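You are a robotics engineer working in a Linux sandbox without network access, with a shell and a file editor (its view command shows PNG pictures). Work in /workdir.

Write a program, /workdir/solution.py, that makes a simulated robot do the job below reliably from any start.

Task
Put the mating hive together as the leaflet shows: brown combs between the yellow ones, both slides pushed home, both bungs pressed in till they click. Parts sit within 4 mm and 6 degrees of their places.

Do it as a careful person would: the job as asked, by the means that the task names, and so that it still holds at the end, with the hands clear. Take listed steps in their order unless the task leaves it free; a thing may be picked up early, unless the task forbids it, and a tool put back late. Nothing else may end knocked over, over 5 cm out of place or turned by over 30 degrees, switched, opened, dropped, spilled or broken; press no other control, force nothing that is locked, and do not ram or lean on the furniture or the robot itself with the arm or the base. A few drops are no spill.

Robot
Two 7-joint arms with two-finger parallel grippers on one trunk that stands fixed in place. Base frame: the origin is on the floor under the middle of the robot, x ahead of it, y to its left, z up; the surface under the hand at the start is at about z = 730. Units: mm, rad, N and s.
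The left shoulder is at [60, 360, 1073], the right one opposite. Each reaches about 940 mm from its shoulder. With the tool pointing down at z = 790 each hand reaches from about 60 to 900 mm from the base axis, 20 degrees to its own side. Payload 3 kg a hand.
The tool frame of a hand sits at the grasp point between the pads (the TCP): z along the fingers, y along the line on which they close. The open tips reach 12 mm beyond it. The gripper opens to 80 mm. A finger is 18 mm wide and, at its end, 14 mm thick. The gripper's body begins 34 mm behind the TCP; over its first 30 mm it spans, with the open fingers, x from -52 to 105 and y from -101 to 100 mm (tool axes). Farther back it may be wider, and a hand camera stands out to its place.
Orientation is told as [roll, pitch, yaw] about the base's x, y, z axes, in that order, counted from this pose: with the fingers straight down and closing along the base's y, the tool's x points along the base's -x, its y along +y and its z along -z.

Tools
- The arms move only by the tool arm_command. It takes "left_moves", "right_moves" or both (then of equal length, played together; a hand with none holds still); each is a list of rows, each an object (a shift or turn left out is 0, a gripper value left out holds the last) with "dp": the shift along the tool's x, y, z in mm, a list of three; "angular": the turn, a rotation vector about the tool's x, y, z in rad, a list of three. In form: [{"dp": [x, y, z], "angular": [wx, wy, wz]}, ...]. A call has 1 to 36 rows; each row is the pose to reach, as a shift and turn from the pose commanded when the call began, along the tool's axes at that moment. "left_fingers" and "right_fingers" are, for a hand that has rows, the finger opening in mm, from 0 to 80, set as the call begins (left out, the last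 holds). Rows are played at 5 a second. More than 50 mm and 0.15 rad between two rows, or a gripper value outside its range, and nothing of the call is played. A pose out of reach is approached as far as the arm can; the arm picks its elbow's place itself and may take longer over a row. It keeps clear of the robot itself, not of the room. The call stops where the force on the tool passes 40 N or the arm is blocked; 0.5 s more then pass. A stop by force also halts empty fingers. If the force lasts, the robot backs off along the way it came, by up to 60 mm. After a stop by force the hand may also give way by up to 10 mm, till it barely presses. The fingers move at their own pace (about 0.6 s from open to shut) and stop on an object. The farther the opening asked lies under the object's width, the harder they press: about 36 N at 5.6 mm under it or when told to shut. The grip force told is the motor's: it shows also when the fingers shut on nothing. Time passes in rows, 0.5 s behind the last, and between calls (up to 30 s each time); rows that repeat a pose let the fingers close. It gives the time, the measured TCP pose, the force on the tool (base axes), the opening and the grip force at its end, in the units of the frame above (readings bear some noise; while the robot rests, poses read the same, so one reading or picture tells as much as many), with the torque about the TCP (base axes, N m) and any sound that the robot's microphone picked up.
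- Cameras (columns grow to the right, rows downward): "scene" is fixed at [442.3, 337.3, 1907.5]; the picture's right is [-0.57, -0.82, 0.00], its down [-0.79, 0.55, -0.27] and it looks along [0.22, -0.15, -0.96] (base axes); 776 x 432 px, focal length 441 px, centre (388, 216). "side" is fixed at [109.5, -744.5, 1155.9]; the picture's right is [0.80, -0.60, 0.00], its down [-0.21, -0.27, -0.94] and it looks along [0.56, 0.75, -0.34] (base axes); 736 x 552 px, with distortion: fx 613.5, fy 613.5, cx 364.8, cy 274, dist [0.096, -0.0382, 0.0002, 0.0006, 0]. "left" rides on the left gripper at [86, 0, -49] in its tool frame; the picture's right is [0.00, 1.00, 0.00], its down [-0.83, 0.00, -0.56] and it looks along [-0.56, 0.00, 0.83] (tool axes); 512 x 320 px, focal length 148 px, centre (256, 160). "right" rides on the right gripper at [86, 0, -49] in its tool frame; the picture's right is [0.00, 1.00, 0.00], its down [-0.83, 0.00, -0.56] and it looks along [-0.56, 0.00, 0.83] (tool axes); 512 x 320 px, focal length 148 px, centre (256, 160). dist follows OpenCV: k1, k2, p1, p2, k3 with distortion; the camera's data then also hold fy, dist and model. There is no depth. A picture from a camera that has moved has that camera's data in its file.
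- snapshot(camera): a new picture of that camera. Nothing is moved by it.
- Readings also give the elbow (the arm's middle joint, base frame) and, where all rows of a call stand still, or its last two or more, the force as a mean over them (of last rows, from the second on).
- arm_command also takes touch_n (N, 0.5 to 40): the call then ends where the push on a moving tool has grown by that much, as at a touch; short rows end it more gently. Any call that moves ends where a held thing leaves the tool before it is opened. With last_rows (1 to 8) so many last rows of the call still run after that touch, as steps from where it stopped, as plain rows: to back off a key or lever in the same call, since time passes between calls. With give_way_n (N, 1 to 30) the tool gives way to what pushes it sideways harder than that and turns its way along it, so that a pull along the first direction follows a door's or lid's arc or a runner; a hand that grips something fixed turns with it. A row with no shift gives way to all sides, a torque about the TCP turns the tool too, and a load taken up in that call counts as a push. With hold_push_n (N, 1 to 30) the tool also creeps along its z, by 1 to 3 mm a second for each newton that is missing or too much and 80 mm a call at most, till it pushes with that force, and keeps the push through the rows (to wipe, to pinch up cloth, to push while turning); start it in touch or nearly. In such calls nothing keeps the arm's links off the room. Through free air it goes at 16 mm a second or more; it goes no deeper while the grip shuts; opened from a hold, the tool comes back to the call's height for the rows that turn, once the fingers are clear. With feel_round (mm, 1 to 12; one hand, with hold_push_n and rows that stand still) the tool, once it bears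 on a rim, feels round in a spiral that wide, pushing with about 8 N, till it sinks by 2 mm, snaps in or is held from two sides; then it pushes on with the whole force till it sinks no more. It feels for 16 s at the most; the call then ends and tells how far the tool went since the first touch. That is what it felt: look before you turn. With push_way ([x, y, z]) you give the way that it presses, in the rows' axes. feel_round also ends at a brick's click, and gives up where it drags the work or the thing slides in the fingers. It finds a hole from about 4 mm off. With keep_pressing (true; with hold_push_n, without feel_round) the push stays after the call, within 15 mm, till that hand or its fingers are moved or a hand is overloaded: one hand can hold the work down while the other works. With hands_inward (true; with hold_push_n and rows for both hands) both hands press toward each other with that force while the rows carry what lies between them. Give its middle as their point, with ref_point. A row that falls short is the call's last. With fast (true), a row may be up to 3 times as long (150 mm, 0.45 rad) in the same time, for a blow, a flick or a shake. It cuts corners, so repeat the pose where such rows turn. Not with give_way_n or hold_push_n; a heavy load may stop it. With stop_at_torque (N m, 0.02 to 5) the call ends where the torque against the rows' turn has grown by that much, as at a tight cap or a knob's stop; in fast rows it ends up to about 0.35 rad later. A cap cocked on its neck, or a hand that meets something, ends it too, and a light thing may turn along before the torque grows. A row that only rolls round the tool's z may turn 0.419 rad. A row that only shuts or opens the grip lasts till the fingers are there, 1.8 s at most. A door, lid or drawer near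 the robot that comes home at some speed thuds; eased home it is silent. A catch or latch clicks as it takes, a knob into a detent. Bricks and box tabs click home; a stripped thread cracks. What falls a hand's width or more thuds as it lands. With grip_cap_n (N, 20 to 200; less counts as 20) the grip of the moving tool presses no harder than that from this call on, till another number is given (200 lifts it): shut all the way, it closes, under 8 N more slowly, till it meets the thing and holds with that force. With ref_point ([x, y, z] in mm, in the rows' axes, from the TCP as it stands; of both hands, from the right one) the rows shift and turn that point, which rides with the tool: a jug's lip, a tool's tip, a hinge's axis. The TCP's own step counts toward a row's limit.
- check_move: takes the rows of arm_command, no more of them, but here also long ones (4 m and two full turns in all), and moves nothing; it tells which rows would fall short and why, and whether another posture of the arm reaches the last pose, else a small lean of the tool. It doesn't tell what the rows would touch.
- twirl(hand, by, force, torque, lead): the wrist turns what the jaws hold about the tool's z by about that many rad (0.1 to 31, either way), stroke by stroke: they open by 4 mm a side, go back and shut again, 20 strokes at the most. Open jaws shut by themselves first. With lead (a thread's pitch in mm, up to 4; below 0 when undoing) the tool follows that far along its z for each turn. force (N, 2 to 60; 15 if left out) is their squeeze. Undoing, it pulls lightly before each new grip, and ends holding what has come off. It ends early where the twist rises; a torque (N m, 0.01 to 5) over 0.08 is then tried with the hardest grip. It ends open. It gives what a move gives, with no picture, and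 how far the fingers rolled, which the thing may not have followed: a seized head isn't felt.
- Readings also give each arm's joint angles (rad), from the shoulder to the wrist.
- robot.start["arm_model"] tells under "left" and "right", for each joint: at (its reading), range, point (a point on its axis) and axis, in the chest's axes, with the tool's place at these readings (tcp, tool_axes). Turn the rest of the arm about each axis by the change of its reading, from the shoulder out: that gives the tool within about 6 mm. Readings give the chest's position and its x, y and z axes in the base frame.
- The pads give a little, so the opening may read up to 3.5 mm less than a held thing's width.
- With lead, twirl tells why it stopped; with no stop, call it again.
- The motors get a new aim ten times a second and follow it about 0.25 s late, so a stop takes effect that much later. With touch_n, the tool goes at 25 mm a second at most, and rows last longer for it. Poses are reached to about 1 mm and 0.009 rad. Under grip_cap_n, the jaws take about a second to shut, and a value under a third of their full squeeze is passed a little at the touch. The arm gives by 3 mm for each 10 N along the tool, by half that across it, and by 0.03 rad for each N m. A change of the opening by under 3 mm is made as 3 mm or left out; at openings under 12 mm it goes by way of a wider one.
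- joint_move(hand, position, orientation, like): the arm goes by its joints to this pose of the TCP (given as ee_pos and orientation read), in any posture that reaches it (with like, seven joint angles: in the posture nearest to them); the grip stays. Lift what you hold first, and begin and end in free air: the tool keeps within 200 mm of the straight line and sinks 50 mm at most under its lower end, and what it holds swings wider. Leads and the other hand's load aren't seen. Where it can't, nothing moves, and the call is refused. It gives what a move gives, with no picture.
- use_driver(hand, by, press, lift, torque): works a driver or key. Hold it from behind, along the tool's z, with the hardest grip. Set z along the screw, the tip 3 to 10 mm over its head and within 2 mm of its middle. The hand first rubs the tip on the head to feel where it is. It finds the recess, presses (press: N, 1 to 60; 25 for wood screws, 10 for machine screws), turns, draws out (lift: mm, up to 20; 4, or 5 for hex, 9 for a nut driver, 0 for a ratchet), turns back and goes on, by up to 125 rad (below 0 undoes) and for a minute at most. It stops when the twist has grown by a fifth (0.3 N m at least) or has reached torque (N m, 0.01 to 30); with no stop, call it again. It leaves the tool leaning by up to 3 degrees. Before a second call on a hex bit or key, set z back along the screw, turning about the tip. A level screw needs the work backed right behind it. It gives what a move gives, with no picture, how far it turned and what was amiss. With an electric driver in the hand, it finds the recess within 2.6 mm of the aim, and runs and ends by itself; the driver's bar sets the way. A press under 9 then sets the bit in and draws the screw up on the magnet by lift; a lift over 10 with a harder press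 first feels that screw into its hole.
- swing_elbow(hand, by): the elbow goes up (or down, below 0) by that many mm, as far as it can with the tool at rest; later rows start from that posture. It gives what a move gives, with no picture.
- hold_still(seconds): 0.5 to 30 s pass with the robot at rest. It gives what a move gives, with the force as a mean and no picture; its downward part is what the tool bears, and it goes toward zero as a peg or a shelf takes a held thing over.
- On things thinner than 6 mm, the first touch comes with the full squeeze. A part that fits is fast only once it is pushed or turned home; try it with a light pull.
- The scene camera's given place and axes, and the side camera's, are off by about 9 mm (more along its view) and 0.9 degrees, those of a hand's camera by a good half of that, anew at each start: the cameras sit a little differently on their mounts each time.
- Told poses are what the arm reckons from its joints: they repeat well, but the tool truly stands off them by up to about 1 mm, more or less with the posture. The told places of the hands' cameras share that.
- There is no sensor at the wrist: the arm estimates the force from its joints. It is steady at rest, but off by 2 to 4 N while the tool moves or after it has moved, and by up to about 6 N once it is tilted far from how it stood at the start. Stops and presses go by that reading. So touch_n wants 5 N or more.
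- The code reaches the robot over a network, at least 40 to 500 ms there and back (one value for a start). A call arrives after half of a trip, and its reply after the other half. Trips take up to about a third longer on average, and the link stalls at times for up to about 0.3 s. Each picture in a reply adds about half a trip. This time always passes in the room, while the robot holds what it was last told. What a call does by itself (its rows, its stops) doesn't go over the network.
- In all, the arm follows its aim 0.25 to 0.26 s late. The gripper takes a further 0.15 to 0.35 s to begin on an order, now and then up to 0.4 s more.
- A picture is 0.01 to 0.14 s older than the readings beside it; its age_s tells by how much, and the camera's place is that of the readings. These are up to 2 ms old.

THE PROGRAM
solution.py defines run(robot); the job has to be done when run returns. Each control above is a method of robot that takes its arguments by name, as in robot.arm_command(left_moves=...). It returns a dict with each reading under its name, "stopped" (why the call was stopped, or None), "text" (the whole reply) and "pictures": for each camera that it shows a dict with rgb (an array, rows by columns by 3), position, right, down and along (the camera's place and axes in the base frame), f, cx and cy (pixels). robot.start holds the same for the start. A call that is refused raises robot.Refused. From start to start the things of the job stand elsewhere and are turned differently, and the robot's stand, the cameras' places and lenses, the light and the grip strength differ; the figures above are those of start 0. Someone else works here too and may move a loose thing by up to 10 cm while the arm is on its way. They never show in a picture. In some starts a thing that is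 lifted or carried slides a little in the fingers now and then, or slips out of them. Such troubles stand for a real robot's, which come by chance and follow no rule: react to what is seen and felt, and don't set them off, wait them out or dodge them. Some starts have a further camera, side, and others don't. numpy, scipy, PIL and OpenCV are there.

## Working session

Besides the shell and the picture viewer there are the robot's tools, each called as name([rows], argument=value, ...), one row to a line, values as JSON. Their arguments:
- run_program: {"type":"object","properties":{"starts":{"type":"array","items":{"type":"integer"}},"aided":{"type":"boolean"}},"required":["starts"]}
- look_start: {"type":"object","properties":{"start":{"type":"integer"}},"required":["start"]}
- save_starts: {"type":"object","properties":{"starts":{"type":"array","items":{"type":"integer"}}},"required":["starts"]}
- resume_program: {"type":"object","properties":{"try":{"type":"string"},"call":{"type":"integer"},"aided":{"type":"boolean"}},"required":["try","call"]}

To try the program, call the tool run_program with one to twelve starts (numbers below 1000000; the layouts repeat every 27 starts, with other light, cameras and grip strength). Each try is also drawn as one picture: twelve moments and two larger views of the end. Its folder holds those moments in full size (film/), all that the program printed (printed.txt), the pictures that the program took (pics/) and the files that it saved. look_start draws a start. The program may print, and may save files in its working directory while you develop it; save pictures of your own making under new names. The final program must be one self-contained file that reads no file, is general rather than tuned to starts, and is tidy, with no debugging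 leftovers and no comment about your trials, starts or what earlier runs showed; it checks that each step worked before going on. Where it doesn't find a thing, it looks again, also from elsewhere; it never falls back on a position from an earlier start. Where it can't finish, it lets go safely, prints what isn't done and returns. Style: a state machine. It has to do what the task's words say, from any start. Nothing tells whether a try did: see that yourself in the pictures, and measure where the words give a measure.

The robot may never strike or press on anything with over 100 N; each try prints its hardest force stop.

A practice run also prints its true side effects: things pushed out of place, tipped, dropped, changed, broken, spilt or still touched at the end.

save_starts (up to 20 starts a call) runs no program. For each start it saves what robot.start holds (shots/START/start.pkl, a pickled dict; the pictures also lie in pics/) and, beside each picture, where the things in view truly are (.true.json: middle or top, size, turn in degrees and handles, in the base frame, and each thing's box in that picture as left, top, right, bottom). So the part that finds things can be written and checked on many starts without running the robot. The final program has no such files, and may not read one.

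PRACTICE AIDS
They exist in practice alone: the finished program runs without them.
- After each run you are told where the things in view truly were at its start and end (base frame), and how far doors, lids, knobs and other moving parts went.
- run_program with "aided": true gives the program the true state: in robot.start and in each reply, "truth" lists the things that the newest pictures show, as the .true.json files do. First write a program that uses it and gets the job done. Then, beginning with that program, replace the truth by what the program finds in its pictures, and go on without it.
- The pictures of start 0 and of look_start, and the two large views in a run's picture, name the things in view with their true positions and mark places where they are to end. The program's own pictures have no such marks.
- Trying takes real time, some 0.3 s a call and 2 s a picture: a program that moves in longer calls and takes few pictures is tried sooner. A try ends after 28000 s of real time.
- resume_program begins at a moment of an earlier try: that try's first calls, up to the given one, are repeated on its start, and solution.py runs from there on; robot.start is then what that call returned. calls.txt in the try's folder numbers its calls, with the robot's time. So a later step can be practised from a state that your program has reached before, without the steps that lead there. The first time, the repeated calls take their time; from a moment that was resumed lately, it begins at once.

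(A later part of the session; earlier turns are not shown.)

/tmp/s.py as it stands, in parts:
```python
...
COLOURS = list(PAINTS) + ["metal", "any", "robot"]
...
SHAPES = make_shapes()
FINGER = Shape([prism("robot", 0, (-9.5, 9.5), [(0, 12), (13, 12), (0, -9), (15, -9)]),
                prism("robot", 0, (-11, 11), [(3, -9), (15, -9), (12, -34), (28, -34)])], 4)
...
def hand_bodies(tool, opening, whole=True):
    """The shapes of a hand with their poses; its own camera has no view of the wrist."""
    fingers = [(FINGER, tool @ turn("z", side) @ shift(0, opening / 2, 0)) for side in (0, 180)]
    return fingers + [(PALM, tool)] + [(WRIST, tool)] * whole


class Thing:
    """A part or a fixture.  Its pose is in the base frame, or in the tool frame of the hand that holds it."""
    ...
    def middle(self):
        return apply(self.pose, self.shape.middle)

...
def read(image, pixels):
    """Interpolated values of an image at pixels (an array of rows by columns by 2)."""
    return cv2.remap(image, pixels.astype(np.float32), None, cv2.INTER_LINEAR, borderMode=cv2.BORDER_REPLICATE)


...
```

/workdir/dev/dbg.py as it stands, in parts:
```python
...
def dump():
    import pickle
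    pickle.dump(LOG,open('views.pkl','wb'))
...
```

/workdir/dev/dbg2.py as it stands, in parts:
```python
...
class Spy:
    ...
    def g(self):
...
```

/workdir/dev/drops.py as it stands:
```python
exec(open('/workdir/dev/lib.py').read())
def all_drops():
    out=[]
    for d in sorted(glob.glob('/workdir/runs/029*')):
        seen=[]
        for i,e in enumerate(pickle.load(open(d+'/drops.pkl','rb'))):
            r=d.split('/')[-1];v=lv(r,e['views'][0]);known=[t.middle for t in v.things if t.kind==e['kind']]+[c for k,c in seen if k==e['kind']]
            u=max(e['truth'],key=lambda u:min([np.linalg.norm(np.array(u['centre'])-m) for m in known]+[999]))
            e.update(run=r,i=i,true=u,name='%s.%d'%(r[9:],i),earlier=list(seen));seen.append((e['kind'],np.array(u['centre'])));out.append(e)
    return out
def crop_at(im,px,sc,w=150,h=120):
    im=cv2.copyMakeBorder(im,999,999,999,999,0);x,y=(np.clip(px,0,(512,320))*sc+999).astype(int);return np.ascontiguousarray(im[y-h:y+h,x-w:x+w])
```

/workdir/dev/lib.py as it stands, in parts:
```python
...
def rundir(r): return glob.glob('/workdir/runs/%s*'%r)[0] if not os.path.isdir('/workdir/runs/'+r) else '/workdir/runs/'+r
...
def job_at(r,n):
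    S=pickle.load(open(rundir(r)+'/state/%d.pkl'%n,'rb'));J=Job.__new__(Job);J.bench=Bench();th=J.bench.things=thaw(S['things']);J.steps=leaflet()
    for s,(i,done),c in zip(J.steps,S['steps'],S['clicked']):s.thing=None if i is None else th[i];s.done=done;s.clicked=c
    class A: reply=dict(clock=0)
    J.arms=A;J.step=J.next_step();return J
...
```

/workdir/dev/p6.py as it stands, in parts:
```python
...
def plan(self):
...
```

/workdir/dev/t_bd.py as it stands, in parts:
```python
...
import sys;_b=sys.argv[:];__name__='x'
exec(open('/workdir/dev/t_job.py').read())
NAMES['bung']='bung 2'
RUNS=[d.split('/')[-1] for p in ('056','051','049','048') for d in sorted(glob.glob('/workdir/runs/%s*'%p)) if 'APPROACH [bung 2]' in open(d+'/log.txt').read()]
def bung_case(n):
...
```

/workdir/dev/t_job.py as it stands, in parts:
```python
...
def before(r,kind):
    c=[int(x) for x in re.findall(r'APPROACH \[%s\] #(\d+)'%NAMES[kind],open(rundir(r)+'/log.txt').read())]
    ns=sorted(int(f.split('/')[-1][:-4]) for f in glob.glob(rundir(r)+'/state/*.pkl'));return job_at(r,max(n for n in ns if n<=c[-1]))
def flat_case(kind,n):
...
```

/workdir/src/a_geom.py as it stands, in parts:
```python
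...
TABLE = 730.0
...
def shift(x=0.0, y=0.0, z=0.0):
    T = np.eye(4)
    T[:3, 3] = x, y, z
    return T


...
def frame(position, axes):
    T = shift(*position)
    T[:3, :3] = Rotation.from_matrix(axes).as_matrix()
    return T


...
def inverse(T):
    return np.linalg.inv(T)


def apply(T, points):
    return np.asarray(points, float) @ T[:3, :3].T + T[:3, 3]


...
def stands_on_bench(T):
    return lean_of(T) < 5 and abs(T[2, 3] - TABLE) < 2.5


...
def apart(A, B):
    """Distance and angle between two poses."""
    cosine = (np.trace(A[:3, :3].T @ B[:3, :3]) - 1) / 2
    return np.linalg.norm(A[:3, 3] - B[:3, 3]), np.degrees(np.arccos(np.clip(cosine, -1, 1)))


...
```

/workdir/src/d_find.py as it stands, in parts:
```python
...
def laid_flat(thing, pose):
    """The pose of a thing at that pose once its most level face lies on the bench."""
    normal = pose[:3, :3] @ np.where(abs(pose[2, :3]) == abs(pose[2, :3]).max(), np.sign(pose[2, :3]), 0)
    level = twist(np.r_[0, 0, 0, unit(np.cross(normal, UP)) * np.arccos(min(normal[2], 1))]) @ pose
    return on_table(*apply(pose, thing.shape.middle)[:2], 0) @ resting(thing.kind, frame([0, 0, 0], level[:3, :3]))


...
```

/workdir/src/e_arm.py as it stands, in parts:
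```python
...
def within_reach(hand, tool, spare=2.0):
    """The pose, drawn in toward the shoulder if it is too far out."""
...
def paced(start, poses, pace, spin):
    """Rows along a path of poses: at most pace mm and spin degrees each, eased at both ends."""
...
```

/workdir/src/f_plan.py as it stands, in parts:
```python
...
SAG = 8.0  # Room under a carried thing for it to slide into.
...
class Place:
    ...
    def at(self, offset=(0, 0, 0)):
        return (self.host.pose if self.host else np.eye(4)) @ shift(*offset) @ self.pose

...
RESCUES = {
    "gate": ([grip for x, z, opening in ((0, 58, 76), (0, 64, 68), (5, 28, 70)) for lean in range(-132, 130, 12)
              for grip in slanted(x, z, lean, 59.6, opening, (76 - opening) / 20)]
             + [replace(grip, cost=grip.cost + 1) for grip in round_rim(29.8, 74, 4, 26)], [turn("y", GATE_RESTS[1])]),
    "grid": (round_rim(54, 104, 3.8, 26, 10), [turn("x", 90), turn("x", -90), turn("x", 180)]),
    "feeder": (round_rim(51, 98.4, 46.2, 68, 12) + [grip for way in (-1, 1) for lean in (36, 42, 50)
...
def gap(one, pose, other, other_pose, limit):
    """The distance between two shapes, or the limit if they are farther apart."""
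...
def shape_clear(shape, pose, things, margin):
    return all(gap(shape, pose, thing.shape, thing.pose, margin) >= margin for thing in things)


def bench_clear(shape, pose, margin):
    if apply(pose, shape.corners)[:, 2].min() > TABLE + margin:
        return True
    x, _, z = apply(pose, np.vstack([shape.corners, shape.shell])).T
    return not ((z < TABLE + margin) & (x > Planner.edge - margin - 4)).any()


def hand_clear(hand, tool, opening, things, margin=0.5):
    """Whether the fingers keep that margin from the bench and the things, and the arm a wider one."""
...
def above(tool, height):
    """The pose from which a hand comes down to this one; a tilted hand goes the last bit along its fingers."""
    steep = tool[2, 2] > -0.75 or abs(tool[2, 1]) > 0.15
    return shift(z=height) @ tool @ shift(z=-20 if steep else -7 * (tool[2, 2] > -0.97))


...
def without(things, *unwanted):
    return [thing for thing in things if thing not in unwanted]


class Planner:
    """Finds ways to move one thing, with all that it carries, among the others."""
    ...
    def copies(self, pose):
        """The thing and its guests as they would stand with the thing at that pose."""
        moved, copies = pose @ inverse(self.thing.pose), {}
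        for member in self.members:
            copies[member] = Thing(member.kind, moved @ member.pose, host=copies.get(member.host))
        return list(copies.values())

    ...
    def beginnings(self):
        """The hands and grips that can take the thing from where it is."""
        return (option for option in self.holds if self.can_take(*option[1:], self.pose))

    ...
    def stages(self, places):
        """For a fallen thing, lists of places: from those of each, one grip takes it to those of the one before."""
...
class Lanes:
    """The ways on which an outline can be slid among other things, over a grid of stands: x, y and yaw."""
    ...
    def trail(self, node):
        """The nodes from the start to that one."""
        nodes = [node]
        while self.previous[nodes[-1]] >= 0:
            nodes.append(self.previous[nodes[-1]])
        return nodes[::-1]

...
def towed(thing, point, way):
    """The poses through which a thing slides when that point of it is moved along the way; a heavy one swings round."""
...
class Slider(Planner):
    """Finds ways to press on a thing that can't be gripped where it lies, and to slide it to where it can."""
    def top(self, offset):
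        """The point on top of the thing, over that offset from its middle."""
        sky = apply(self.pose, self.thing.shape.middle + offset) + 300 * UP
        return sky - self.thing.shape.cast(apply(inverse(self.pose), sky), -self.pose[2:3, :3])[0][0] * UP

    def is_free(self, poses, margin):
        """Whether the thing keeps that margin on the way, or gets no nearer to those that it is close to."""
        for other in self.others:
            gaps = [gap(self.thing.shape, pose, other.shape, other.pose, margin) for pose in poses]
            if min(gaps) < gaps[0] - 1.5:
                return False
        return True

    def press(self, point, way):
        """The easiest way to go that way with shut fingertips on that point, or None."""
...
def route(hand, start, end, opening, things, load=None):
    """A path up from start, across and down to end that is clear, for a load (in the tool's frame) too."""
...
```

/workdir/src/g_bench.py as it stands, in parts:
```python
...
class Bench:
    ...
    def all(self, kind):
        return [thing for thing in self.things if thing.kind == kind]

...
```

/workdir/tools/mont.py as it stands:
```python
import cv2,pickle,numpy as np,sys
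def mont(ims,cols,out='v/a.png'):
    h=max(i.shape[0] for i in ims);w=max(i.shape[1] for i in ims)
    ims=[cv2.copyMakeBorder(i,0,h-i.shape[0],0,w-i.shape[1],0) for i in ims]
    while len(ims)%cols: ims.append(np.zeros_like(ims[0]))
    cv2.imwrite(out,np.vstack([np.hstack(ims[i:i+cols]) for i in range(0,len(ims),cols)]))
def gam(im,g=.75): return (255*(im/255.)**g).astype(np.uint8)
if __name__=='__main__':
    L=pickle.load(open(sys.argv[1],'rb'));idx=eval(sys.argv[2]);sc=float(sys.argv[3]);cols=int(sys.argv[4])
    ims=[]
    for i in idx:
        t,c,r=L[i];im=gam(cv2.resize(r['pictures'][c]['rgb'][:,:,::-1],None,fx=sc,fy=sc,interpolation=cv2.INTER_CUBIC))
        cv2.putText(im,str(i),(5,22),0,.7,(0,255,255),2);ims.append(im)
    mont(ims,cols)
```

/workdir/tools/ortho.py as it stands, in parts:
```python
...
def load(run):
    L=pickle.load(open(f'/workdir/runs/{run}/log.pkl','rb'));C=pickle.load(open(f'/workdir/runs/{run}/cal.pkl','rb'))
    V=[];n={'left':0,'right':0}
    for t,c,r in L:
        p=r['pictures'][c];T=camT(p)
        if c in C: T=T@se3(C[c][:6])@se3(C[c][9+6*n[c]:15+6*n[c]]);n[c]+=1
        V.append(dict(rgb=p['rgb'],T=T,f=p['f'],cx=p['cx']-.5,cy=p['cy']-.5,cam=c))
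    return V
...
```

```bash
cd /workdir; cat src/e_arm.py | sed -n 1,110p; cat dev/slips.py; python dev/slips.py 2>&1 | tail -60
```

```text
# ---------------------------------------------------------------- the arms

SIDE = {"left": 1, "right": -1}
OTHER = {"left": "right", "right": "left"}
UPPER_ARM, FOREARM, WRIST_OFFSET, HAND_LENGTH = 326.6, 392.8, 88.0, 207.0
FULL_STRETCH = 713.0
TWIST_RANGE = (-195.0, 105.0)
PARKING = (490, 400, 1060, -50, 15)  # Where the left hand waits (x, y, z, yaw, tilt); mirrored for the right one.
OUT_OF_REACH = "out of reach"


class Trouble(Exception):
    """A step didn't go as planned."""


def tool_pose(x, y, z, yaw=0.0, tilt=0.0):
    """Fingers down, turned by yaw, and tilted away from the hand camera's side."""
    return shift(x, y, z) @ turn("z", yaw) @ turn("y", -tilt) @ TOOL_DOWN


class Posture:
    """How an arm with its elbow up reaches a tool pose."""

    def __init__(self, hand, tool):
        self.hand, self.tool = hand, tool
        self.shoulder = np.array([60.0, 360.0 * SIDE[hand], 1073.0])
        z = tool[:3, 2]
        flange = tool[:3, 3] - HAND_LENGTH * z
        forearm = (flange - self.shoulder) * [1, 1, 0]
        for _ in range(5):
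            link = forearm - (forearm @ z) * z
            self.link = link / (np.sqrt(link @ link) + 1e-9)
            self.wrist = flange - WRIST_OFFSET * self.link
            line = self.wrist - self.shoulder
            self.stretch, level = np.sqrt(line @ line), np.hypot(line[0], line[1])
            cosine = (FOREARM ** 2 + self.stretch ** 2 - UPPER_ARM ** 2) / (2 * FOREARM * self.stretch)
            slope = np.arctan2(line[2], level) - np.arccos(min(cosine, 1))
            outward = line * [1, 1, 0] / level
            forearm = outward * np.cos(slope - 0.212) + UP * np.sin(slope - 0.212)
        self.elbow = self.wrist - FOREARM * (outward * np.cos(slope) + UP * np.sin(slope))
        self.bend = np.degrees(np.arccos(np.clip(forearm @ z, -1, 1)))
        lift = outward * -np.sin(slope - 0.212) + UP * np.cos(slope - 0.212)
        self.roll = np.degrees(np.arccos(np.clip(-unit(z - (z @ forearm) * forearm) @ lift, -1, 1)))
        turned = np.degrees(np.arctan2(-self.link @ tool[:3, 1], -self.link @ tool[:3, 0])) * SIDE[hand]
        self.twist = (turned + 225) % 360 - 225
        waiting = (PARKING[0], -PARKING[1] * SIDE[hand])
        self.room = min(np.hypot(*(point[:2] - waiting)) for point in (tool[:3, 3], flange, self.wrist))

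    @property
    def feasible(self):
        return (330 < self.stretch < FULL_STRETCH and 8 < self.bend < 160 and self.roll < 95 and self.room > 250
                and TWIST_RANGE[0] < self.twist < TWIST_RANGE[1])

    @property
    def strain(self):
        """Zero for an easy posture, about one next to a limit."""
        excess = [(self.stretch - 680) / 30, (35 - self.bend) / 25, (self.roll - 45) / 40,
                  (self.twist - 80) / 30, (-170 - self.twist) / 30]
        return float((np.maximum(excess, 0) ** 2).sum())

    def balls(self):
        """Centres and radii of balls that cover the wrist and the forearm."""
        flange = self.wrist + WRIST_OFFSET * self.link
        centres = [flange + self.tool[:3, 2] * k for k in (-30, 30, 85)] + list(np.linspace(self.wrist, self.elbow, 6))
        return np.array(centres), np.array([58, 58, 56, 85, 80, 72, 72, 72, 80])

    def twisted(self, twist):
        return self.tool @ turn("z", (self.twist - twist) * SIDE[self.hand])


def within_reach(hand, tool, spare=2.0):
    """The pose, drawn in toward the shoulder if it is too far out."""
    for _ in range(2):
        posture = Posture(hand, tool)
        excess = max(posture.stretch - FULL_STRETCH + spare, 0)
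        tool = shift(*(unit((posture.shoulder - posture.wrist) * [1, 1, 0]) * excess)) @ tool
    return tool


def sweep(hand, start, end, step=20.0):
    """Poses from start to end on a straight line, turning the way round that the wrist allows."""
    twists = Posture(hand, start).twist, Posture(hand, end).twist
    axis = np.cross(start[:3, 2], end[:3, 2])
    tip = unit(axis) * np.arctan2(np.linalg.norm(axis), start[:3, 2] @ end[:3, 2])
    count = int(max(apart(start, end)[0] / step, abs(twists[1] - twists[0]) * 4 / step,
                    np.degrees(np.linalg.norm(tip)) * 4 / step)) + 1
    poses = []
    for share in np.arange(1, count) / count:
        tool = twist(np.r_[0, 0, 0, tip * share]) @ start
        tool[:3, 3] = start[:3, 3] + (end[:3, 3] - start[:3, 3]) * share
        poses.append(Posture(hand, within_reach(hand, tool)).twisted(twists[0] + (twists[1] - twists[0]) * share))
    return poses + [end]


def paced(start, poses, pace, spin):
    """Rows along a path of poses: at most pace mm and spin degrees each, eased at both ends."""
    path = [start] + list(poses)
    marks = np.cumsum([0] + [max(d / pace, a / spin, 1e-6) for d, a in map(apart, path, path[1:])])
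    count = int(np.ceil(marks[-1] + min(marks[-1], 2.0)))
    speeds = np.minimum(np.minimum(np.arange(1, count + 1), np.arange(count, 0, -1)) / 3, 1)
    rows = []
    for mark in np.cumsum(speeds) / speeds.sum() * marks[-1]:
        k = min(max(np.searchsorted(marks, mark), 1), len(marks) - 1)
        rows.append(between(path[k - 1], path[k], (mark - marks[k - 1]) / (marks[k] - marks[k - 1])))
    return rows


class Arms:
    """The robot's controls in terms of poses in the base frame."""
import glob,re,sys,numpy as np
n=0
for d in sorted(glob.glob('/workdir/runs/%s*/log.txt'%(sys.argv[1] if len(sys.argv)>1 else ''))):
    L=open(d).read().splitlines();pick=None;c=0;out=[]
    for i,l in enumerate(L):
        if l.startswith('CARRY'):
            c+=1;name=l.split('[')[1].split(']')[0];t0=int(re.search(r' (\d+)s',l)[1])
            m=[re.search(r'\[([-\d.]+), ([-\d.]+), ([-\d.]+)\] F',x) for x in L[max(i-3,0):i]];m=[x for x in m if x]
            pick=np.array([float(x) for x in m[-1].groups()]) if m else None
        if 'held thing left' in l and l.startswith('     #'):
            m=re.search(r'#(\d+) (\d+)s \w (\d+)r.*?\[([-\d.]+), ([-\d.]+), ([-\d.]+)\] F.*row (\d+)',l)
            if m and pick is not None:
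                p=np.array([float(x) for x in m.groups()[3:6]]);out.append('%s #%s +%ds row %s/%s up %.0f side %.0f'%(name,m[1],int(m[2])-t0,m[7],m[3],p[2]-pick[2],np.hypot(*(p-pick)[:2])))
    if c>5 or out: print(d.split('/')[-2],c,out)
046_start267 7 []
048_start271 13 []
048_start272 15 ['floor slide #63 +2s row 8/8 up 22 side 0']
048_start273 18 ['entrance slide #107 +6s row 15/17 up 33 side 186']
048_start274 16 ['bung 1 #304 +6s row 9/28 up 175 side 28', 'bung 1 #354 +10s row 32/35 up 22 side 87']
048_start275 14 []
048_start276 14 ['queen grid #103 +4s row 7/16 up 139 side 12']
048_start277 13 []
048_start278 15 []
048_start279 14 []
048_start280 13 []
048_start281 19 ['bung 1 #325 +4s row 6/29 up 141 side 2', 'bung 2 #388 +5s row 10/24 up 155 side 64', 'roof #515 +1s row 7/8 up 22 side 1']
049_start282 15 []
049_start283 13 []
049_start284 15 []
049_start285 14 []
049_start286 13 []
049_start287 16 []
049_start289 14 ['crown board #274 +4s row 5/24 up 115 side 1']
049_start290 14 []
049_start291 14 []
049_start292 15 []
049_start293 14 []
050_start288 2 ['entrance slide #104 +18s row 6/10 up 113 side 308']
051_start294 13 []
051_start295 13 []
051_start296 9 []
051_start297 13 []
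051_start298 14 []
051_start299 14 []
051_start300 14 []
051_start301 16 ['floor slide #33 +4s row 6/15 up 116 side 1', 'roof #420 +5s row 9/25 up 172 side 24']
051_start302 14 []
051_start303 13 []
051_start304 13 []
051_start305 15 []
056_start306 5 ['feeder #145 +5s row 10/21 up 145 side 75']
056_start307 14 ['floor slide #60 +2s row 7/8 up 22 side 0']
056_start308 15 ['brown comb 2 #189 +2s row 7/8 up 21 side 1', 'brown comb 2 #211 +7s row 22/22 up 129 side 364']
056_start309 16 ['roof #420 +3s row 4/26 up 73 side 1']
056_start310 13 []
056_start311 16 ['entrance slide #78 +6s row 13/23 up 21 side 57']
056_start312 14 []
056_start313 12 ['yellow frame by the entrance #281 +6s row 15/15 up 127 side 195', 'bung 2 #358 +6s row 15/21 up 156 side 190']
056_start314 15 []
056_start315 13 []
056_start316 13 []
056_start317 19 ['entrance slide #64 +6s row 12/18 up 42 side 231', 'entrance slide #124 +6s row 16/29 up 138 side 64', 'queen grid #205 +4s row 4/16 up 85 side 1']
060_start318 15 []
060_start319 15 []
060_start320 16 ['crown board #291 +4s row 8/24 up 153 side 33']
060_start321 14 ['crown board #287 +1s row 8/8 up 22 side 1']
060_start322 13 []
060_start323 14 ['floor slide #47 +4s row 7/13 up 140 side 9']
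060_start324 13 ['queen grid #124 +7s row 16/16 up 139 side 199']
060_start325 11 ['floor slide #60 +4s row 5/14 up 115 side 1', 'feeder #177 +4s row 6/17 up 128 side 1', 'yellow frame by the grid #293 +5s row 15/36 up 148 side 108']
060_start326 14 []
060_start327 16 ['brown comb 2 #220 +3s row 4/22 up 74 side 1', 'yellow frame by the grid #309 +2s row 5/8 up 16 side 0']
060_start328 12 ['yellow frame by the grid #235 +7s row 24/25 up 128 side 434', 'yellow frame by the entrance #328 +5s row 10/17 up 127 side 96']
060_start329 14 []
```

```bash
cd /workdir; cat > dev/phys.py <<'E'
# offline physical drops with my own models.
import sys;_c=sys.argv[:];__name__='x'
exec(open('/workdir/dev/t_job.py').read())
import mujoco
MASS=dict(floor=.09,gate=.012,grid=.02,feeder=.06,comb=.06,foundation=.035,crown=.1,bung=.005,roof=.4,block=.12,rack=.3,body=.6,leaflet=1)
def world(things,part):
    assets,bodies=[],[]
    for k in {t.kind for t in things}:
        for i,c in enumerate(SHAPES[k].solids):
            if np.ptp(c,axis=0).min()>.5: assets.append('<mesh name="%s%d" vertex="%s"/>'%(k,i,' '.join('%.5f'%x for x in (c/1000).ravel())))
    for t in things:
        q=Rotation.from_matrix(t.pose[:3,:3]).as_quat()[[3,0,1,2]];g=[]
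        for i,c in enumerate(t.shape.solids):
            if np.ptp(c,axis=0).min()>.5 and COLOURS[t.shape.colours[i]]!='dark':
                box_=len(c)==8 and all(len(set(c[:,a].round(3)))==2 for a in range(3))
                g.append('<geom type="box" pos="%f %f %f" size="%f %f %f"/>'%(*c.mean(0)/1000,*np.ptp(c,axis=0)/2000) if box_ else '<geom type="mesh" mesh="%s%d"/>'%(t.kind,i))
        bodies.append('<body pos="%f %f %f" quat="%f %f %f %f">%s%s</body>'%(*t.pose[:3,3]/1000,*q,'<freejoint/>'*(t is part),''.join(g)))
    xml='<mujoco><option timestep="0.001" cone="elliptic"/><default><geom friction="0.6 0.005 0.0002" solref="0.004 0.7" density="400"/></default><asset>%s</asset><worldbody><geom type="box" pos="%f 0 0.68" size="0.45 0.9 0.05"/>%s</worldbody></mujoco>'%(''.join(assets),.511+.45,''.join(bodies))
    return mujoco.MjModel.from_xml_string(xml)
def drop(m,pose,v,w):
    d=mujoco.MjData(m);d.qpos[:3]=pose[:3,3]/1000;d.qpos[3:]=Rotation.from_matrix(pose[:3,:3]).as_quat()[[3,0,1,2]];d.qvel[:3]=v/1000;d.qvel[3:]=w
    for _ in range(12):
        mujoco.mj_step(m,d,250)
        if d.qpos[2]<.5 or np.abs(d.qvel).max()<.02: break
    return frame(d.qpos[:3]*1000,Rotation.from_quat(d.qpos[3:][[1,2,3,0]]).as_matrix())
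RUNS=[d.split('/')[-1] for p in ('060','056','051','049','048') for d in sorted(glob.glob('/workdir/runs/%s*'%p)) if 'APPROACH [bung 2]' in open(d+'/log.txt').read()]
def state_before(r,name):
    c=[int(x) for x in re.findall(r'APPROACH \[%s\] #(\d+)'%name,open(rundir(r)+'/log.txt').read())]
    ns=sorted(int(f.split('/')[-1][:-4]) for f in glob.glob(rundir(r)+'/state/*.pkl'));return max(k for k in ns if k<=c[-1])
def rebuild(e):
    J=job_at(e['run'],e['state']);t=J.bench.things[e['part']];t.pose,t.host=e['pose'],None;t.rests=stands_on_bench(t.pose);return J,t
def cases(name,runs,each):
    for r in runs:
        n=state_before(r,name);J=job_at(r,n)
        if J.step.name!=name: continue
        try: J.plan()
        except Trouble: continue
        mv=J.move
        if not isinstance(mv,Transfer) or mv.track: continue
        t,hand,grip,place,_=mv;start=t.pose@grip.pose;load=Thing(t.kind,inverse(grip.pose));others=without(J.bench.things,t)
        path=route(hand,shift(z=22)@start,within_reach(hand,shift(z=SAG)@place.at(place.way[0])@grip.pose),grip.width,others,load)
        if path is None: continue
        rows=paced(start,[shift(z=22)@start],5,3)+paced(shift(z=22)@start,path,25,5);m=world(J.bench.things,t);rg=np.random.default_rng(n)
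        for _ in range(each):
            k=rg.integers(4,min(len(rows),36)-1);v=(rows[k+1]-rows[k])[:3,3]*5+rg.normal(size=3)*25
            pose=drop(m,rows[k]@load.pose,v,rg.normal(size=3)*1.2)
            yield dict(run=r,state=n,part=J.bench.things.index(t),pose=pose,home=t.pose,name=name,row=k)
if len(_c)>2 and _c[0].endswith('phys.py'):
    part=int(_c[1]);out=[]
    for name,step,each in eval(_c[2]):
        out=[];t0=time.time()
        for e in cases(name,RUNS[part::2][::step],each):
            J,t=rebuild(e);e['off']=t.middle[2]<TABLE-50;e['back']=apart(e['pose'],e['home'])[0]<6 and apart(e['pose'],e['home'])[1]<8
            e['grips']=99 if e['back'] or e['off'] or t.kind not in RESCUES else len(list(itertools.islice(Planner(t,J.bench.things,True).beginnings(),5)))
            e['on']=[] if e['off'] else sorted({o.kind for o in without(J.bench.things,t) if gap(t.shape,t.pose,o.shape,o.pose,3)<1.2});out.append(e)
        pickle.dump(out,open('/tmp/phys_%s_%d.pkl'%(name.replace(' ','_'),part),'wb'))
        print(name,len(out),'back',sum(e['back'] for e in out),'off',sum(e['off'] for e in out),'nogrip',sum(e['grips']==0 for e in out),'%.0fs'%(time.time()-t0),flush=True)
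E
dev/t2 phys.py "[('yellow frame by the entrance',3,8)]" 300
```

```text
yellow frame by the entrance 72 back 2 off 0 nogrip 17 15s
yellow frame by the entrance 72 back 2 off 0 nogrip 8 15s
```

```bash
cd /workdir; dev/t2 phys.py "[('yellow frame by the entrance',1,6),('yellow frame by the grid',1,4),('brown comb 2',1,4),('brown comb 3',1,4),('entrance slide',1,4),('queen grid',1,4),('feeder',1,4),('bung 1',1,3),('bung 2',1,3),('crown board',1,3),('roof',1,2),('floor slide',1,2)]" 560
```

```text
                                                                                                                      ~^^^^
                                                                                              ~~~^^^^^^^^^^^^^^^^^^^^^^^^^^^
             ~~~~~^^^^^^^^^^^^^^^^^^^^^^^^^^^^^^^^^
    for e in cases(name,RUNS[part::2][::step],each):
    n=state_before(r,name);J=job_at(r,n)
    ns=sorted(int(f.split('/')[-1][:-4]) for f in glob.glob(rundir(r)+'/state/*.pkl'));return max(k for k in ns if k<=c[-1])
    ns=sorted(int(f.split('/')[-1][:-4]) for f in glob.glob(rundir(r)+'/state/*.pkl'));return max(k for k in ns if k<=c[-1])
  File "/workdir/dev/phys.py", line 29, in <genexpr>
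  File "/workdir/dev/phys.py", line 29, in state_before
  File "/workdir/dev/phys.py", line 34, in cases
  File "/workdir/dev/phys.py", line 52, in <module>
IndexError: list index out of range
Traceback (most recent call last):
brown comb 2 108 back 4 off 5 nogrip 20 22s
brown comb 2 108 back 6 off 2 nogrip 10 23s
brown comb 3 108 back 3 off 2 nogrip 10 24s
brown comb 3 108 back 4 off 0 nogrip 19 25s
bung 1 81 back 6 off 2 nogrip 19 17s
bung 1 81 back 8 off 3 nogrip 14 17s
bung 2 81 back 12 off 1 nogrip 11 15s
bung 2 81 back 17 off 0 nogrip 22 15s
crown board 81 back 19 off 0 nogrip 0 4s
crown board 81 back 21 off 0 nogrip 0 4s
entrance slide 108 back 13 off 0 nogrip 41 11s
entrance slide 108 back 14 off 0 nogrip 23 12s
feeder 108 back 17 off 0 nogrip 32 14s
feeder 108 back 21 off 0 nogrip 26 13s
floor slide 54 back 27 off 0 nogrip 0 3s
queen grid 108 back 18 off 0 nogrip 44 52s
queen grid 108 back 25 off 1 nogrip 34 52s
roof 54 back 11 off 0 nogrip 0 6s
yellow frame by the entrance 162 back 4 off 1 nogrip 27 33s
yellow frame by the entrance 162 back 6 off 1 nogrip 25 33s
yellow frame by the grid 108 back 2 off 1 nogrip 29 23s
yellow frame by the grid 108 back 3 off 1 nogrip 20 23s
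```

```bash
cd /workdir; cat > dev/ph2.py <<'E'
import sys;_d=sys.argv[:];sys.argv=['x']
exec(open('/workdir/dev/phys.py').read())
def load(name): return [e for f in sorted(glob.glob('/tmp/phys_%s*.pkl'%name.replace(' ','_'))) for e in pickle.load(open(f,'rb'))]
def att(e):
    z=e['pose'][2,:3];k=np.argmax(abs(z));a=np.degrees(np.arccos(abs(z[k])));return ('flat','side','up' if z[2]>0 else 'down')[k]+('' if a<6 else '~' if a<25 else '~~')
def cls(e): return '+'.join(e['on'])+' '+att(e)
if _d[0].endswith('ph2.py'):
    for name in _d[1:]:
        L=load(name);A=Counter(cls(e) for e in L if not e['off']);N=Counter(cls(e) for e in L if e['grips']==0)
        print('==',name,len(L),'nogrip',sum(N.values()));print('; '.join('%s %d/%d'%(k,v,A[k]) for k,v in N.most_common(22)))
E
python dev/ph2.py "yellow frame" brown entrance queen feeder bung
```

```text
== yellow frame 540 nogrip 101
rack flat 21/32;  flat 17/26; crown flat 14/15; body up 11/21; body flat~ 4/6; crown flat~ 3/4; body+rack flat~ 3/5; body+crown flat 3/3; body+rack flat 2/2; body+comb flat 2/18; body+floor flat~ 2/2; gate up~ 2/4; body flat 2/14; body+gate up~ 1/1; rack flat~~ 1/3; crown+gate up~ 1/1;  up 1/10; body up~ 1/3; body+gate flat~ 1/1; body+crown flat~ 1/1; foundation+rack flat 1/1; body+foundation+rack up~~ 1/2
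== brown 432 nogrip 59
rack flat 19/20; crown flat 9/11;  flat 7/17; body+rack flat~ 4/5; body flat~ 3/5; body up~ 1/22; body+comb side~~ 1/2; body+rack up~ 1/3; gate up~ 1/2; comb down~ 1/1; body down~ 1/1; gate down~~ 1/1; comb+rack flat~~ 1/1; body flat~~ 1/6; crown flat~ 1/1; rack up~ 1/30; body+rack up~~ 1/2; body+crown down~ 1/1; body up 1/32; floor+rack flat 1/1; rack up~~ 1/5; foundation+rack flat~~ 1/1
== entrance 216 nogrip 64
 flat 10/91;  flat~~ 9/9;  flat~ 8/34; body flat 7/11; body flat~ 4/5; block flat~~ 3/7; leaflet flat~~ 2/2; rack flat~ 2/2; crown flat~ 2/2; floor flat~~ 2/2; body up 1/1; leaflet flat 1/1; body side~ 1/1; body flat~~ 1/2; block flat 1/18; body+crown flat~~ 1/1; body+crown flat~ 1/2; body+floor side~~ 1/1; body up~ 1/3; floor flat~ 1/3; rack flat~~ 1/1; crown flat~~ 1/1
== queen 216 nogrip 78
block flat 32/32; body flat 9/18; block flat~ 6/7; block+body flat 4/4; block+bung flat 4/4; body up~ 3/12; body side~~ 3/7; body flat~~ 2/9; block+feeder flat 2/2; body side~ 2/3; body flat~ 2/3; block flat~~ 2/2; block+floor flat~ 1/1; body+roof side~~ 1/1; block+bung+feeder flat 1/1; block+roof flat~~ 1/2; block+body up~~ 1/8; block+body down~~ 1/1; block+floor flat 1/1
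== feeder 216 nogrip 58
 flat 25/26; block flat~~ 7/12; block flat~ 7/8; block flat 4/4; body flat 2/2; bung flat~ 2/8; roof flat~~ 2/3; block+roof flat~ 2/2; block+body+roof flat~ 1/1; roof flat 1/1; bung flat 1/1; block+body up~~ 1/2; roof flat~ 1/1; body+grid flat 1/1; body+roof side~~ 1/1
== bung 324 nogrip 66
 flat~~ 14/24;  side~~ 8/25;  down 6/76;  side~ 5/9;  up 4/99; crown side~~ 4/4; block flat~~ 3/3; block down 2/6;  flat~ 2/9; body side~~ 2/2; block+body up 2/2; roof flat~~ 2/2; roof side~~ 1/1; body up~ 1/1; block+body side~ 1/1; block down~~ 1/1; crown side~ 1/2; block side~~ 1/1; block+body down~~ 1/1; block up~ 1/1; block up 1/4; body down 1/1/workdir/dev/ph2.py:5: RuntimeWarning: invalid value encountered in arccos
  z=e['pose'][2,:3];k=np.argmax(abs(z));a=np.degrees(np.arccos(abs(z[k])));return ('flat','side','up' if z[2]>0 else 'down')[k]+('' if a<6 else '~' if a<25 else '~~')
```

```bash
cd /workdir; cat > /tmp/a.py <<'E'
exec(open('/workdir/dev/lib.py').read())
np.set_printoptions(precision=0,suppress=True,linewidth=200)
J=job_at('060_start325',328);things=J.bench.things;t=[u for u in things if u.kind=='foundation' and not u.host][0]
places=J.step.places(J.bench.all('body')[0]);S=Slider(t,things)
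t0=time.time();stages=S.stages(places);print('stages',[len(s) for s in stages],time.time()-t0)
thing=t;point = S.top([0, 0, 41]);print(point)
here, flat = thing.middle * [1, 1, 0], laid_flat(thing, S.pose)
lanes = Lanes(here, apply(flat, thing.shape.edge_points) - here, S.others,S.edge + 24 + np.arange(0, 400, 10), np.arange(-600, 601, 10), [0])
row, column = (lanes.nodes[:, :2] - lanes.nodes[0, :2]).round().T
spaced = (row % 30 == 0) & (column % 30 == 0) & (lanes.room > 10) & (np.linalg.norm(lanes.nodes - here, axis=1) > 15)
goals = [node for node in np.argsort(lanes.cost) if spaced[node] and (np.minimum(np.maximum.accumulate(rooms := lanes.room[lanes.trail(node)]), 3) < rooms + 2).all()]
print(len(goals),[tuple(lanes.nodes[g,:2].astype(int).tolist()) for g in goals])
for x in (820,800,780,760,740):
  for y in (200,230,260,290):
    pose=shift(x-here[0],y-here[1],0)@flat
    R=Planner(t,things,True,pose);print(x,y,'clear',shape_clear(t.shape,pose,S.others,1),len(R.holds),len(list(R.beginnings())))
for way in ((-40,0,0),(0,-60,0),(-30,-60,0)): print(way,S.is_free(towed(t,point,np.array(way,float)),4),S.press(point,np.array(way,float)) is not None)
E
python /tmp/a.py
```

```text
stages [2, 36] 1.432363510131836
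[866. 295. 754.]
7 [(925, 90), (895, 90), (925, 60), (925, 30), (925, 0), (925, -30), (925, -60)]
820 200 clear False 48 0
820 230 clear False 51 0
820 260 clear False 48 0
820 290 clear False 47 0
800 200 clear False 57 3
800 230 clear False 58 0
800 260 clear False 58 0
800 290 clear False 56 0
780 200 clear False 69 4
780 230 clear False 67 0
780 260 clear False 68 0
780 290 clear False 73 0
760 200 clear False 74 0
760 230 clear False 77 0
760 260 clear False 80 0
760 290 clear False 81 0
740 200 clear False 89 0
740 230 clear False 85 0
740 260 clear False 90 0
740 290 clear False 91 0
(-40, 0, 0) True True
(0, -60, 0) False True
(-30, -60, 0) False True
```

```bash
cd /workdir; cat > /tmp/a.py <<'E'
exec(open('/workdir/dev/lib.py').read())
np.set_printoptions(precision=0,suppress=True,linewidth=200)
J=job_at('060_start325',328);things=J.bench.things;t=[u for u in things if u.kind=='foundation' and not u.host][0]
places=J.step.places(J.bench.all('body')[0])
def why(P,hand,grip,pose):
    tool=pose@grip.taking
    for z,T in [(0,tool)]+[(z,above(tool,z)) for z in (2,10,20,40,70,110)]:
        for nm,(shape,p) in zip(('f','f','palm','wrist'),hand_bodies(T,grip.opening)):
            room=.5 if shape is FINGER else 3
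            if not bench_clear(shape,p,room): return nm+'-bench'
            for o in P.others+P.copies(pose):
                g=gap(shape,p,o.shape,o.pose,room)
                if g<room: return '%s-%s@%d(%.1f)'%(nm,o.kind,z,g)
        if not hand_clear(hand,T,grip.opening,P.others): return 'arm'
    return 'ok'
for dx in (0,-20,-40):
 for dz in (0,1,2):
  pose=shift(x=dx,z=dz)@t.pose;P=Planner(t,things,True,pose)
  print(dx,dz,[(h[0],g.pose[:3,3].round().astype(int).tolist(),g.cant,why(P,h,g,pose)) for c,h,g in P.holds if g.width==10])
P=Planner(t,things,True);print(Counter(why(P,h,g,t.pose).split('(')[0] for c,h,g in P.holds))
E
python /tmp/a.py
```

```text
0 0 []
0 1 []
0 2 []
-20 0 [('l', [8, -64, 87], 0.0, 'ok'), ('l', [8, -64, 87], 0.0, 'ok'), ('l', [8, -66, 87], 0.0, 'ok'), ('l', [8, -66, 87], 0.0, 'ok')]
-20 1 [('l', [8, -64, 87], 0.0, 'ok'), ('l', [8, -64, 87], 0.0, 'ok'), ('l', [8, -66, 87], 0.0, 'ok'), ('l', [8, -66, 87], 0.0, 'ok')]
-20 2 [('l', [8, -64, 87], 0.0, 'ok'), ('l', [8, -64, 87], 0.0, 'ok'), ('l', [8, -66, 87], 0.0, 'ok'), ('l', [8, -66, 87], 0.0, 'ok')]
-40 0 [('l', [8, -64, 87], 0.0, 'palm-rack@0(-1.1)'), ('l', [8, -64, 87], 0.0, 'palm-rack@0(-1.1)'), ('l', [8, -66, 87], 0.0, 'palm-rack@0(-1.1)'), ('l', [8, -66, 87], 0.0, 'palm-rack@0(-1.1)'), ('l', [8, -66, 87], 0.0, 'palm-rack@0(-1.1)'), ('l', [8, -66, 87], 0.0, 'palm-rack@0(-1.1)')]
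-40 1 [('l', [8, -64, 87], 0.0, 'palm-rack@0(-1.1)'), ('l', [8, -64, 87], 0.0, 'palm-rack@0(-1.1)'), ('l', [8, -66, 87], 0.0, 'palm-rack@0(-1.1)'), ('l', [8, -66, 87], 0.0, 'palm-rack@0(-1.1)'), ('l', [8, -66, 87], 0.0, 'palm-rack@0(-1.1)'), ('l', [8, -66, 87], 0.0, 'palm-rack@0(-1.1)')]
-40 2 [('l', [8, -64, 87], 0.0, 'palm-rack@0(-1.1)'), ('l', [8, -64, 87], 0.0, 'palm-rack@0(-1.1)'), ('l', [8, -66, 87], 0.0, 'palm-rack@0(-1.1)'), ('l', [8, -66, 87], 0.0, 'palm-rack@0(-1.1)'), ('l', [8, -66, 87], 0.0, 'palm-rack@0(-1.1)'), ('l', [8, -66, 87], 0.0, 'palm-rack@0(-1.1)')]
Counter({'f-bench': 40})
```

```bash
cd /workdir; grep -n "def laid_flat" -A22 src/d_find.py; grep -n "def stands_on_bench" -B12 -A10 src/d_find.py; grep -n "def resting" -A8 src/*.py; sed -n 110,189p src/e_arm.py
```

```text
24:def laid_flat(thing, pose):
25-    """The pose of a thing at that pose once its most level face lies on the bench."""
26-    normal = pose[:3, :3] @ np.where(abs(pose[2, :3]) == abs(pose[2, :3]).max(), np.sign(pose[2, :3]), 0)
27-    level = twist(np.r_[0, 0, 0, unit(np.cross(normal, UP)) * np.arccos(min(normal[2], 1))]) @ pose
28-    return on_table(*apply(pose, thing.shape.middle)[:2], 0) @ resting(thing.kind, frame([0, 0, 0], level[:3, :3]))
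29-
30-
31-def about(point, rotation):
32-    return shift(*point) @ rotation @ shift(*-np.asarray(point, float))
33-
34-
35-def loose(thing):
36-    """The prior for a thing that may have shifted on what it stands on."""
37-    if thing.rests:
38-        return stiffness(thing.pose, (10, 10, 0.05), (0.03, 0.03, 5))
39-    if thing.host:
40-        return stiffness(thing.pose, (2, 2, 1), 1.5)
41-    return stiffness(thing.pose, (8, 8, 4), 8)
42-
43-
44-def paint_match(thing, views, things):
45-    """The share of a thing's visible faces that show their paint, each paint counting alike."""
46-    shape, tally = thing.shape, np.zeros((len(COLOURS), 2))
src/d_find.py:17:def resting(kind, attitude, height=0.0):
src/d_find.py-18-    """The pose of a part in that attitude, its middle over the origin and its lowest corner at that height."""
src/d_find.py-19-    shape = SHAPES[kind]
src/d_find.py-20-    pose = attitude @ shift(*-shape.middle)
src/d_find.py-21-    return shift(z=height - apply(pose, shape.corners)[:, 2].min()) @ pose
src/d_find.py-22-
src/d_find.py-23-
src/d_find.py-24-def laid_flat(thing, pose):
src/d_find.py-25-    """The pose of a thing at that pose once its most level face lies on the bench."""
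    """The robot's controls in terms of poses in the base frame."""

    def __init__(self, robot):
        self.robot, self.reply = robot, robot.start
        self.mounts = {camera: np.eye(4) for camera in HANDS}
        self.aims = {hand: self.tool(hand) for hand in HANDS}
        self.clicks = 0

    def tool(self, hand):
        axes = Rotation.from_euler("xyz", self.reply[hand + "_orientation"]).as_matrix()
        return frame(self.reply[hand + "_ee_pos"], axes) @ TOOL_DOWN

    def opening(self, hand):
        return self.reply[hand + "_opening"]

    def wound_up(self, hand):
        """Whether the shoulder's joints have crept far round against each other, or the wrist has turned over."""
        swing, _, swivel, _, roll, *_ = self.reply[hand + "_joint angles"]
        return max(abs(swing), abs(swivel)) > 1.3 or abs(roll) > 2.2

    def raise_elbow(self, hand):
        """With the elbow back and out to the side, the shoulder would wind itself up on the next long reach."""
        _, nod, swivel, *_ = self.reply[hand + "_joint angles"]
        if nod < 0 and abs(np.sin(nod) * np.sin(swivel)) > 0.28 and not self.wound_up(hand):
            self.reply = self.robot.swing_elbow(hand=hand, by=45)
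            self.aims[hand] = self.tool(hand)

    def unwind(self, hand):
        """Changes to the plain posture for the present pose; gives whether that was possible."""
        swing, nod, swivel, elbow, _, bend, _ = self.reply[hand + "_joint angles"]
        heading, spin = np.radians([wrap(np.degrees(swing + swivel)), Posture(hand, self.tool(hand)).twist])
        like = [heading, nod * np.cos(swivel), 0.0, elbow, 0.0, max(bend, 0.5), spin]
        try:
            self.reply = self.robot.joint_move(hand=hand, position=list(self.reply[hand + "_ee_pos"]), like=like,
                                               orientation=list(self.reply[hand + "_orientation"]))
        except self.robot.Refused:
            return False
        self.aims[hand] = self.tool(hand)
        return True

    def play(self, hand, rows, fingers=None, **options):
        """Plays rows of poses; gives the reason if the arm stopped on the way."""
        for first in range(0, len(rows), 36):
            batch = rows[first:first + 36]
            steps = [untwist(inverse(self.aims[hand]) @ row) for row in batch]
            order = {hand + "_moves": [{"dp": s[:3].tolist(), "angular": s[3:].tolist()} for s in steps]}
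            if fingers is not None:
                order[hand + "_fingers"] = float(fingers)
            self.reply = self.robot.arm_command(**order, **options)
            self.clicks += any(line.startswith("heard") and ("snap" in line or "click" in line)
                               for line in self.reply["text"].splitlines())
            miss = max(apart(self.tool(hand), batch[-1]))
            stopped = self.reply["stopped"] or (OUT_OF_REACH if OUT_OF_REACH in self.reply["text"] and miss > 6 else None)
            # Rows count from the commanded pose, round which the joints' friction scatters the measured one.
            self.aims[hand] = between(batch[-1], self.tool(hand), 1.0 if stopped or miss > 3 else 0.3)
            if stopped:
                return stopped
        return None

    def move(self, hand, *poses, pace=35.0, spin=6.0, **options):
        rows = paced(self.aims[hand], poses, pace, spin)
        return self.play(hand, rows + rows[-1:], **options)

    def travel(self, hand, *poses, **options):
        """A move through what should be free air."""
        stopped = self.move(hand, *poses, **options)
        if stopped:
            raise Trouble(f"the {hand} arm stopped: {stopped}")

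    def fingers(self, hand, opening):
        """Sets the fingers, once more if a stop halted them; gives the opening reached."""
        for _ in range(3):
            if not self.play(hand, [self.aims[hand]] * 4, fingers=opening):
                break
        return self.opening(hand)

    def snapshot(self, camera):
        picture = self.robot.snapshot(camera=camera)["pictures"][camera]
        return View(camera, picture, self.mounts, {hand: self.tool(hand) for hand in HANDS},
                    {hand: self.opening(hand) for hand in HANDS})
```

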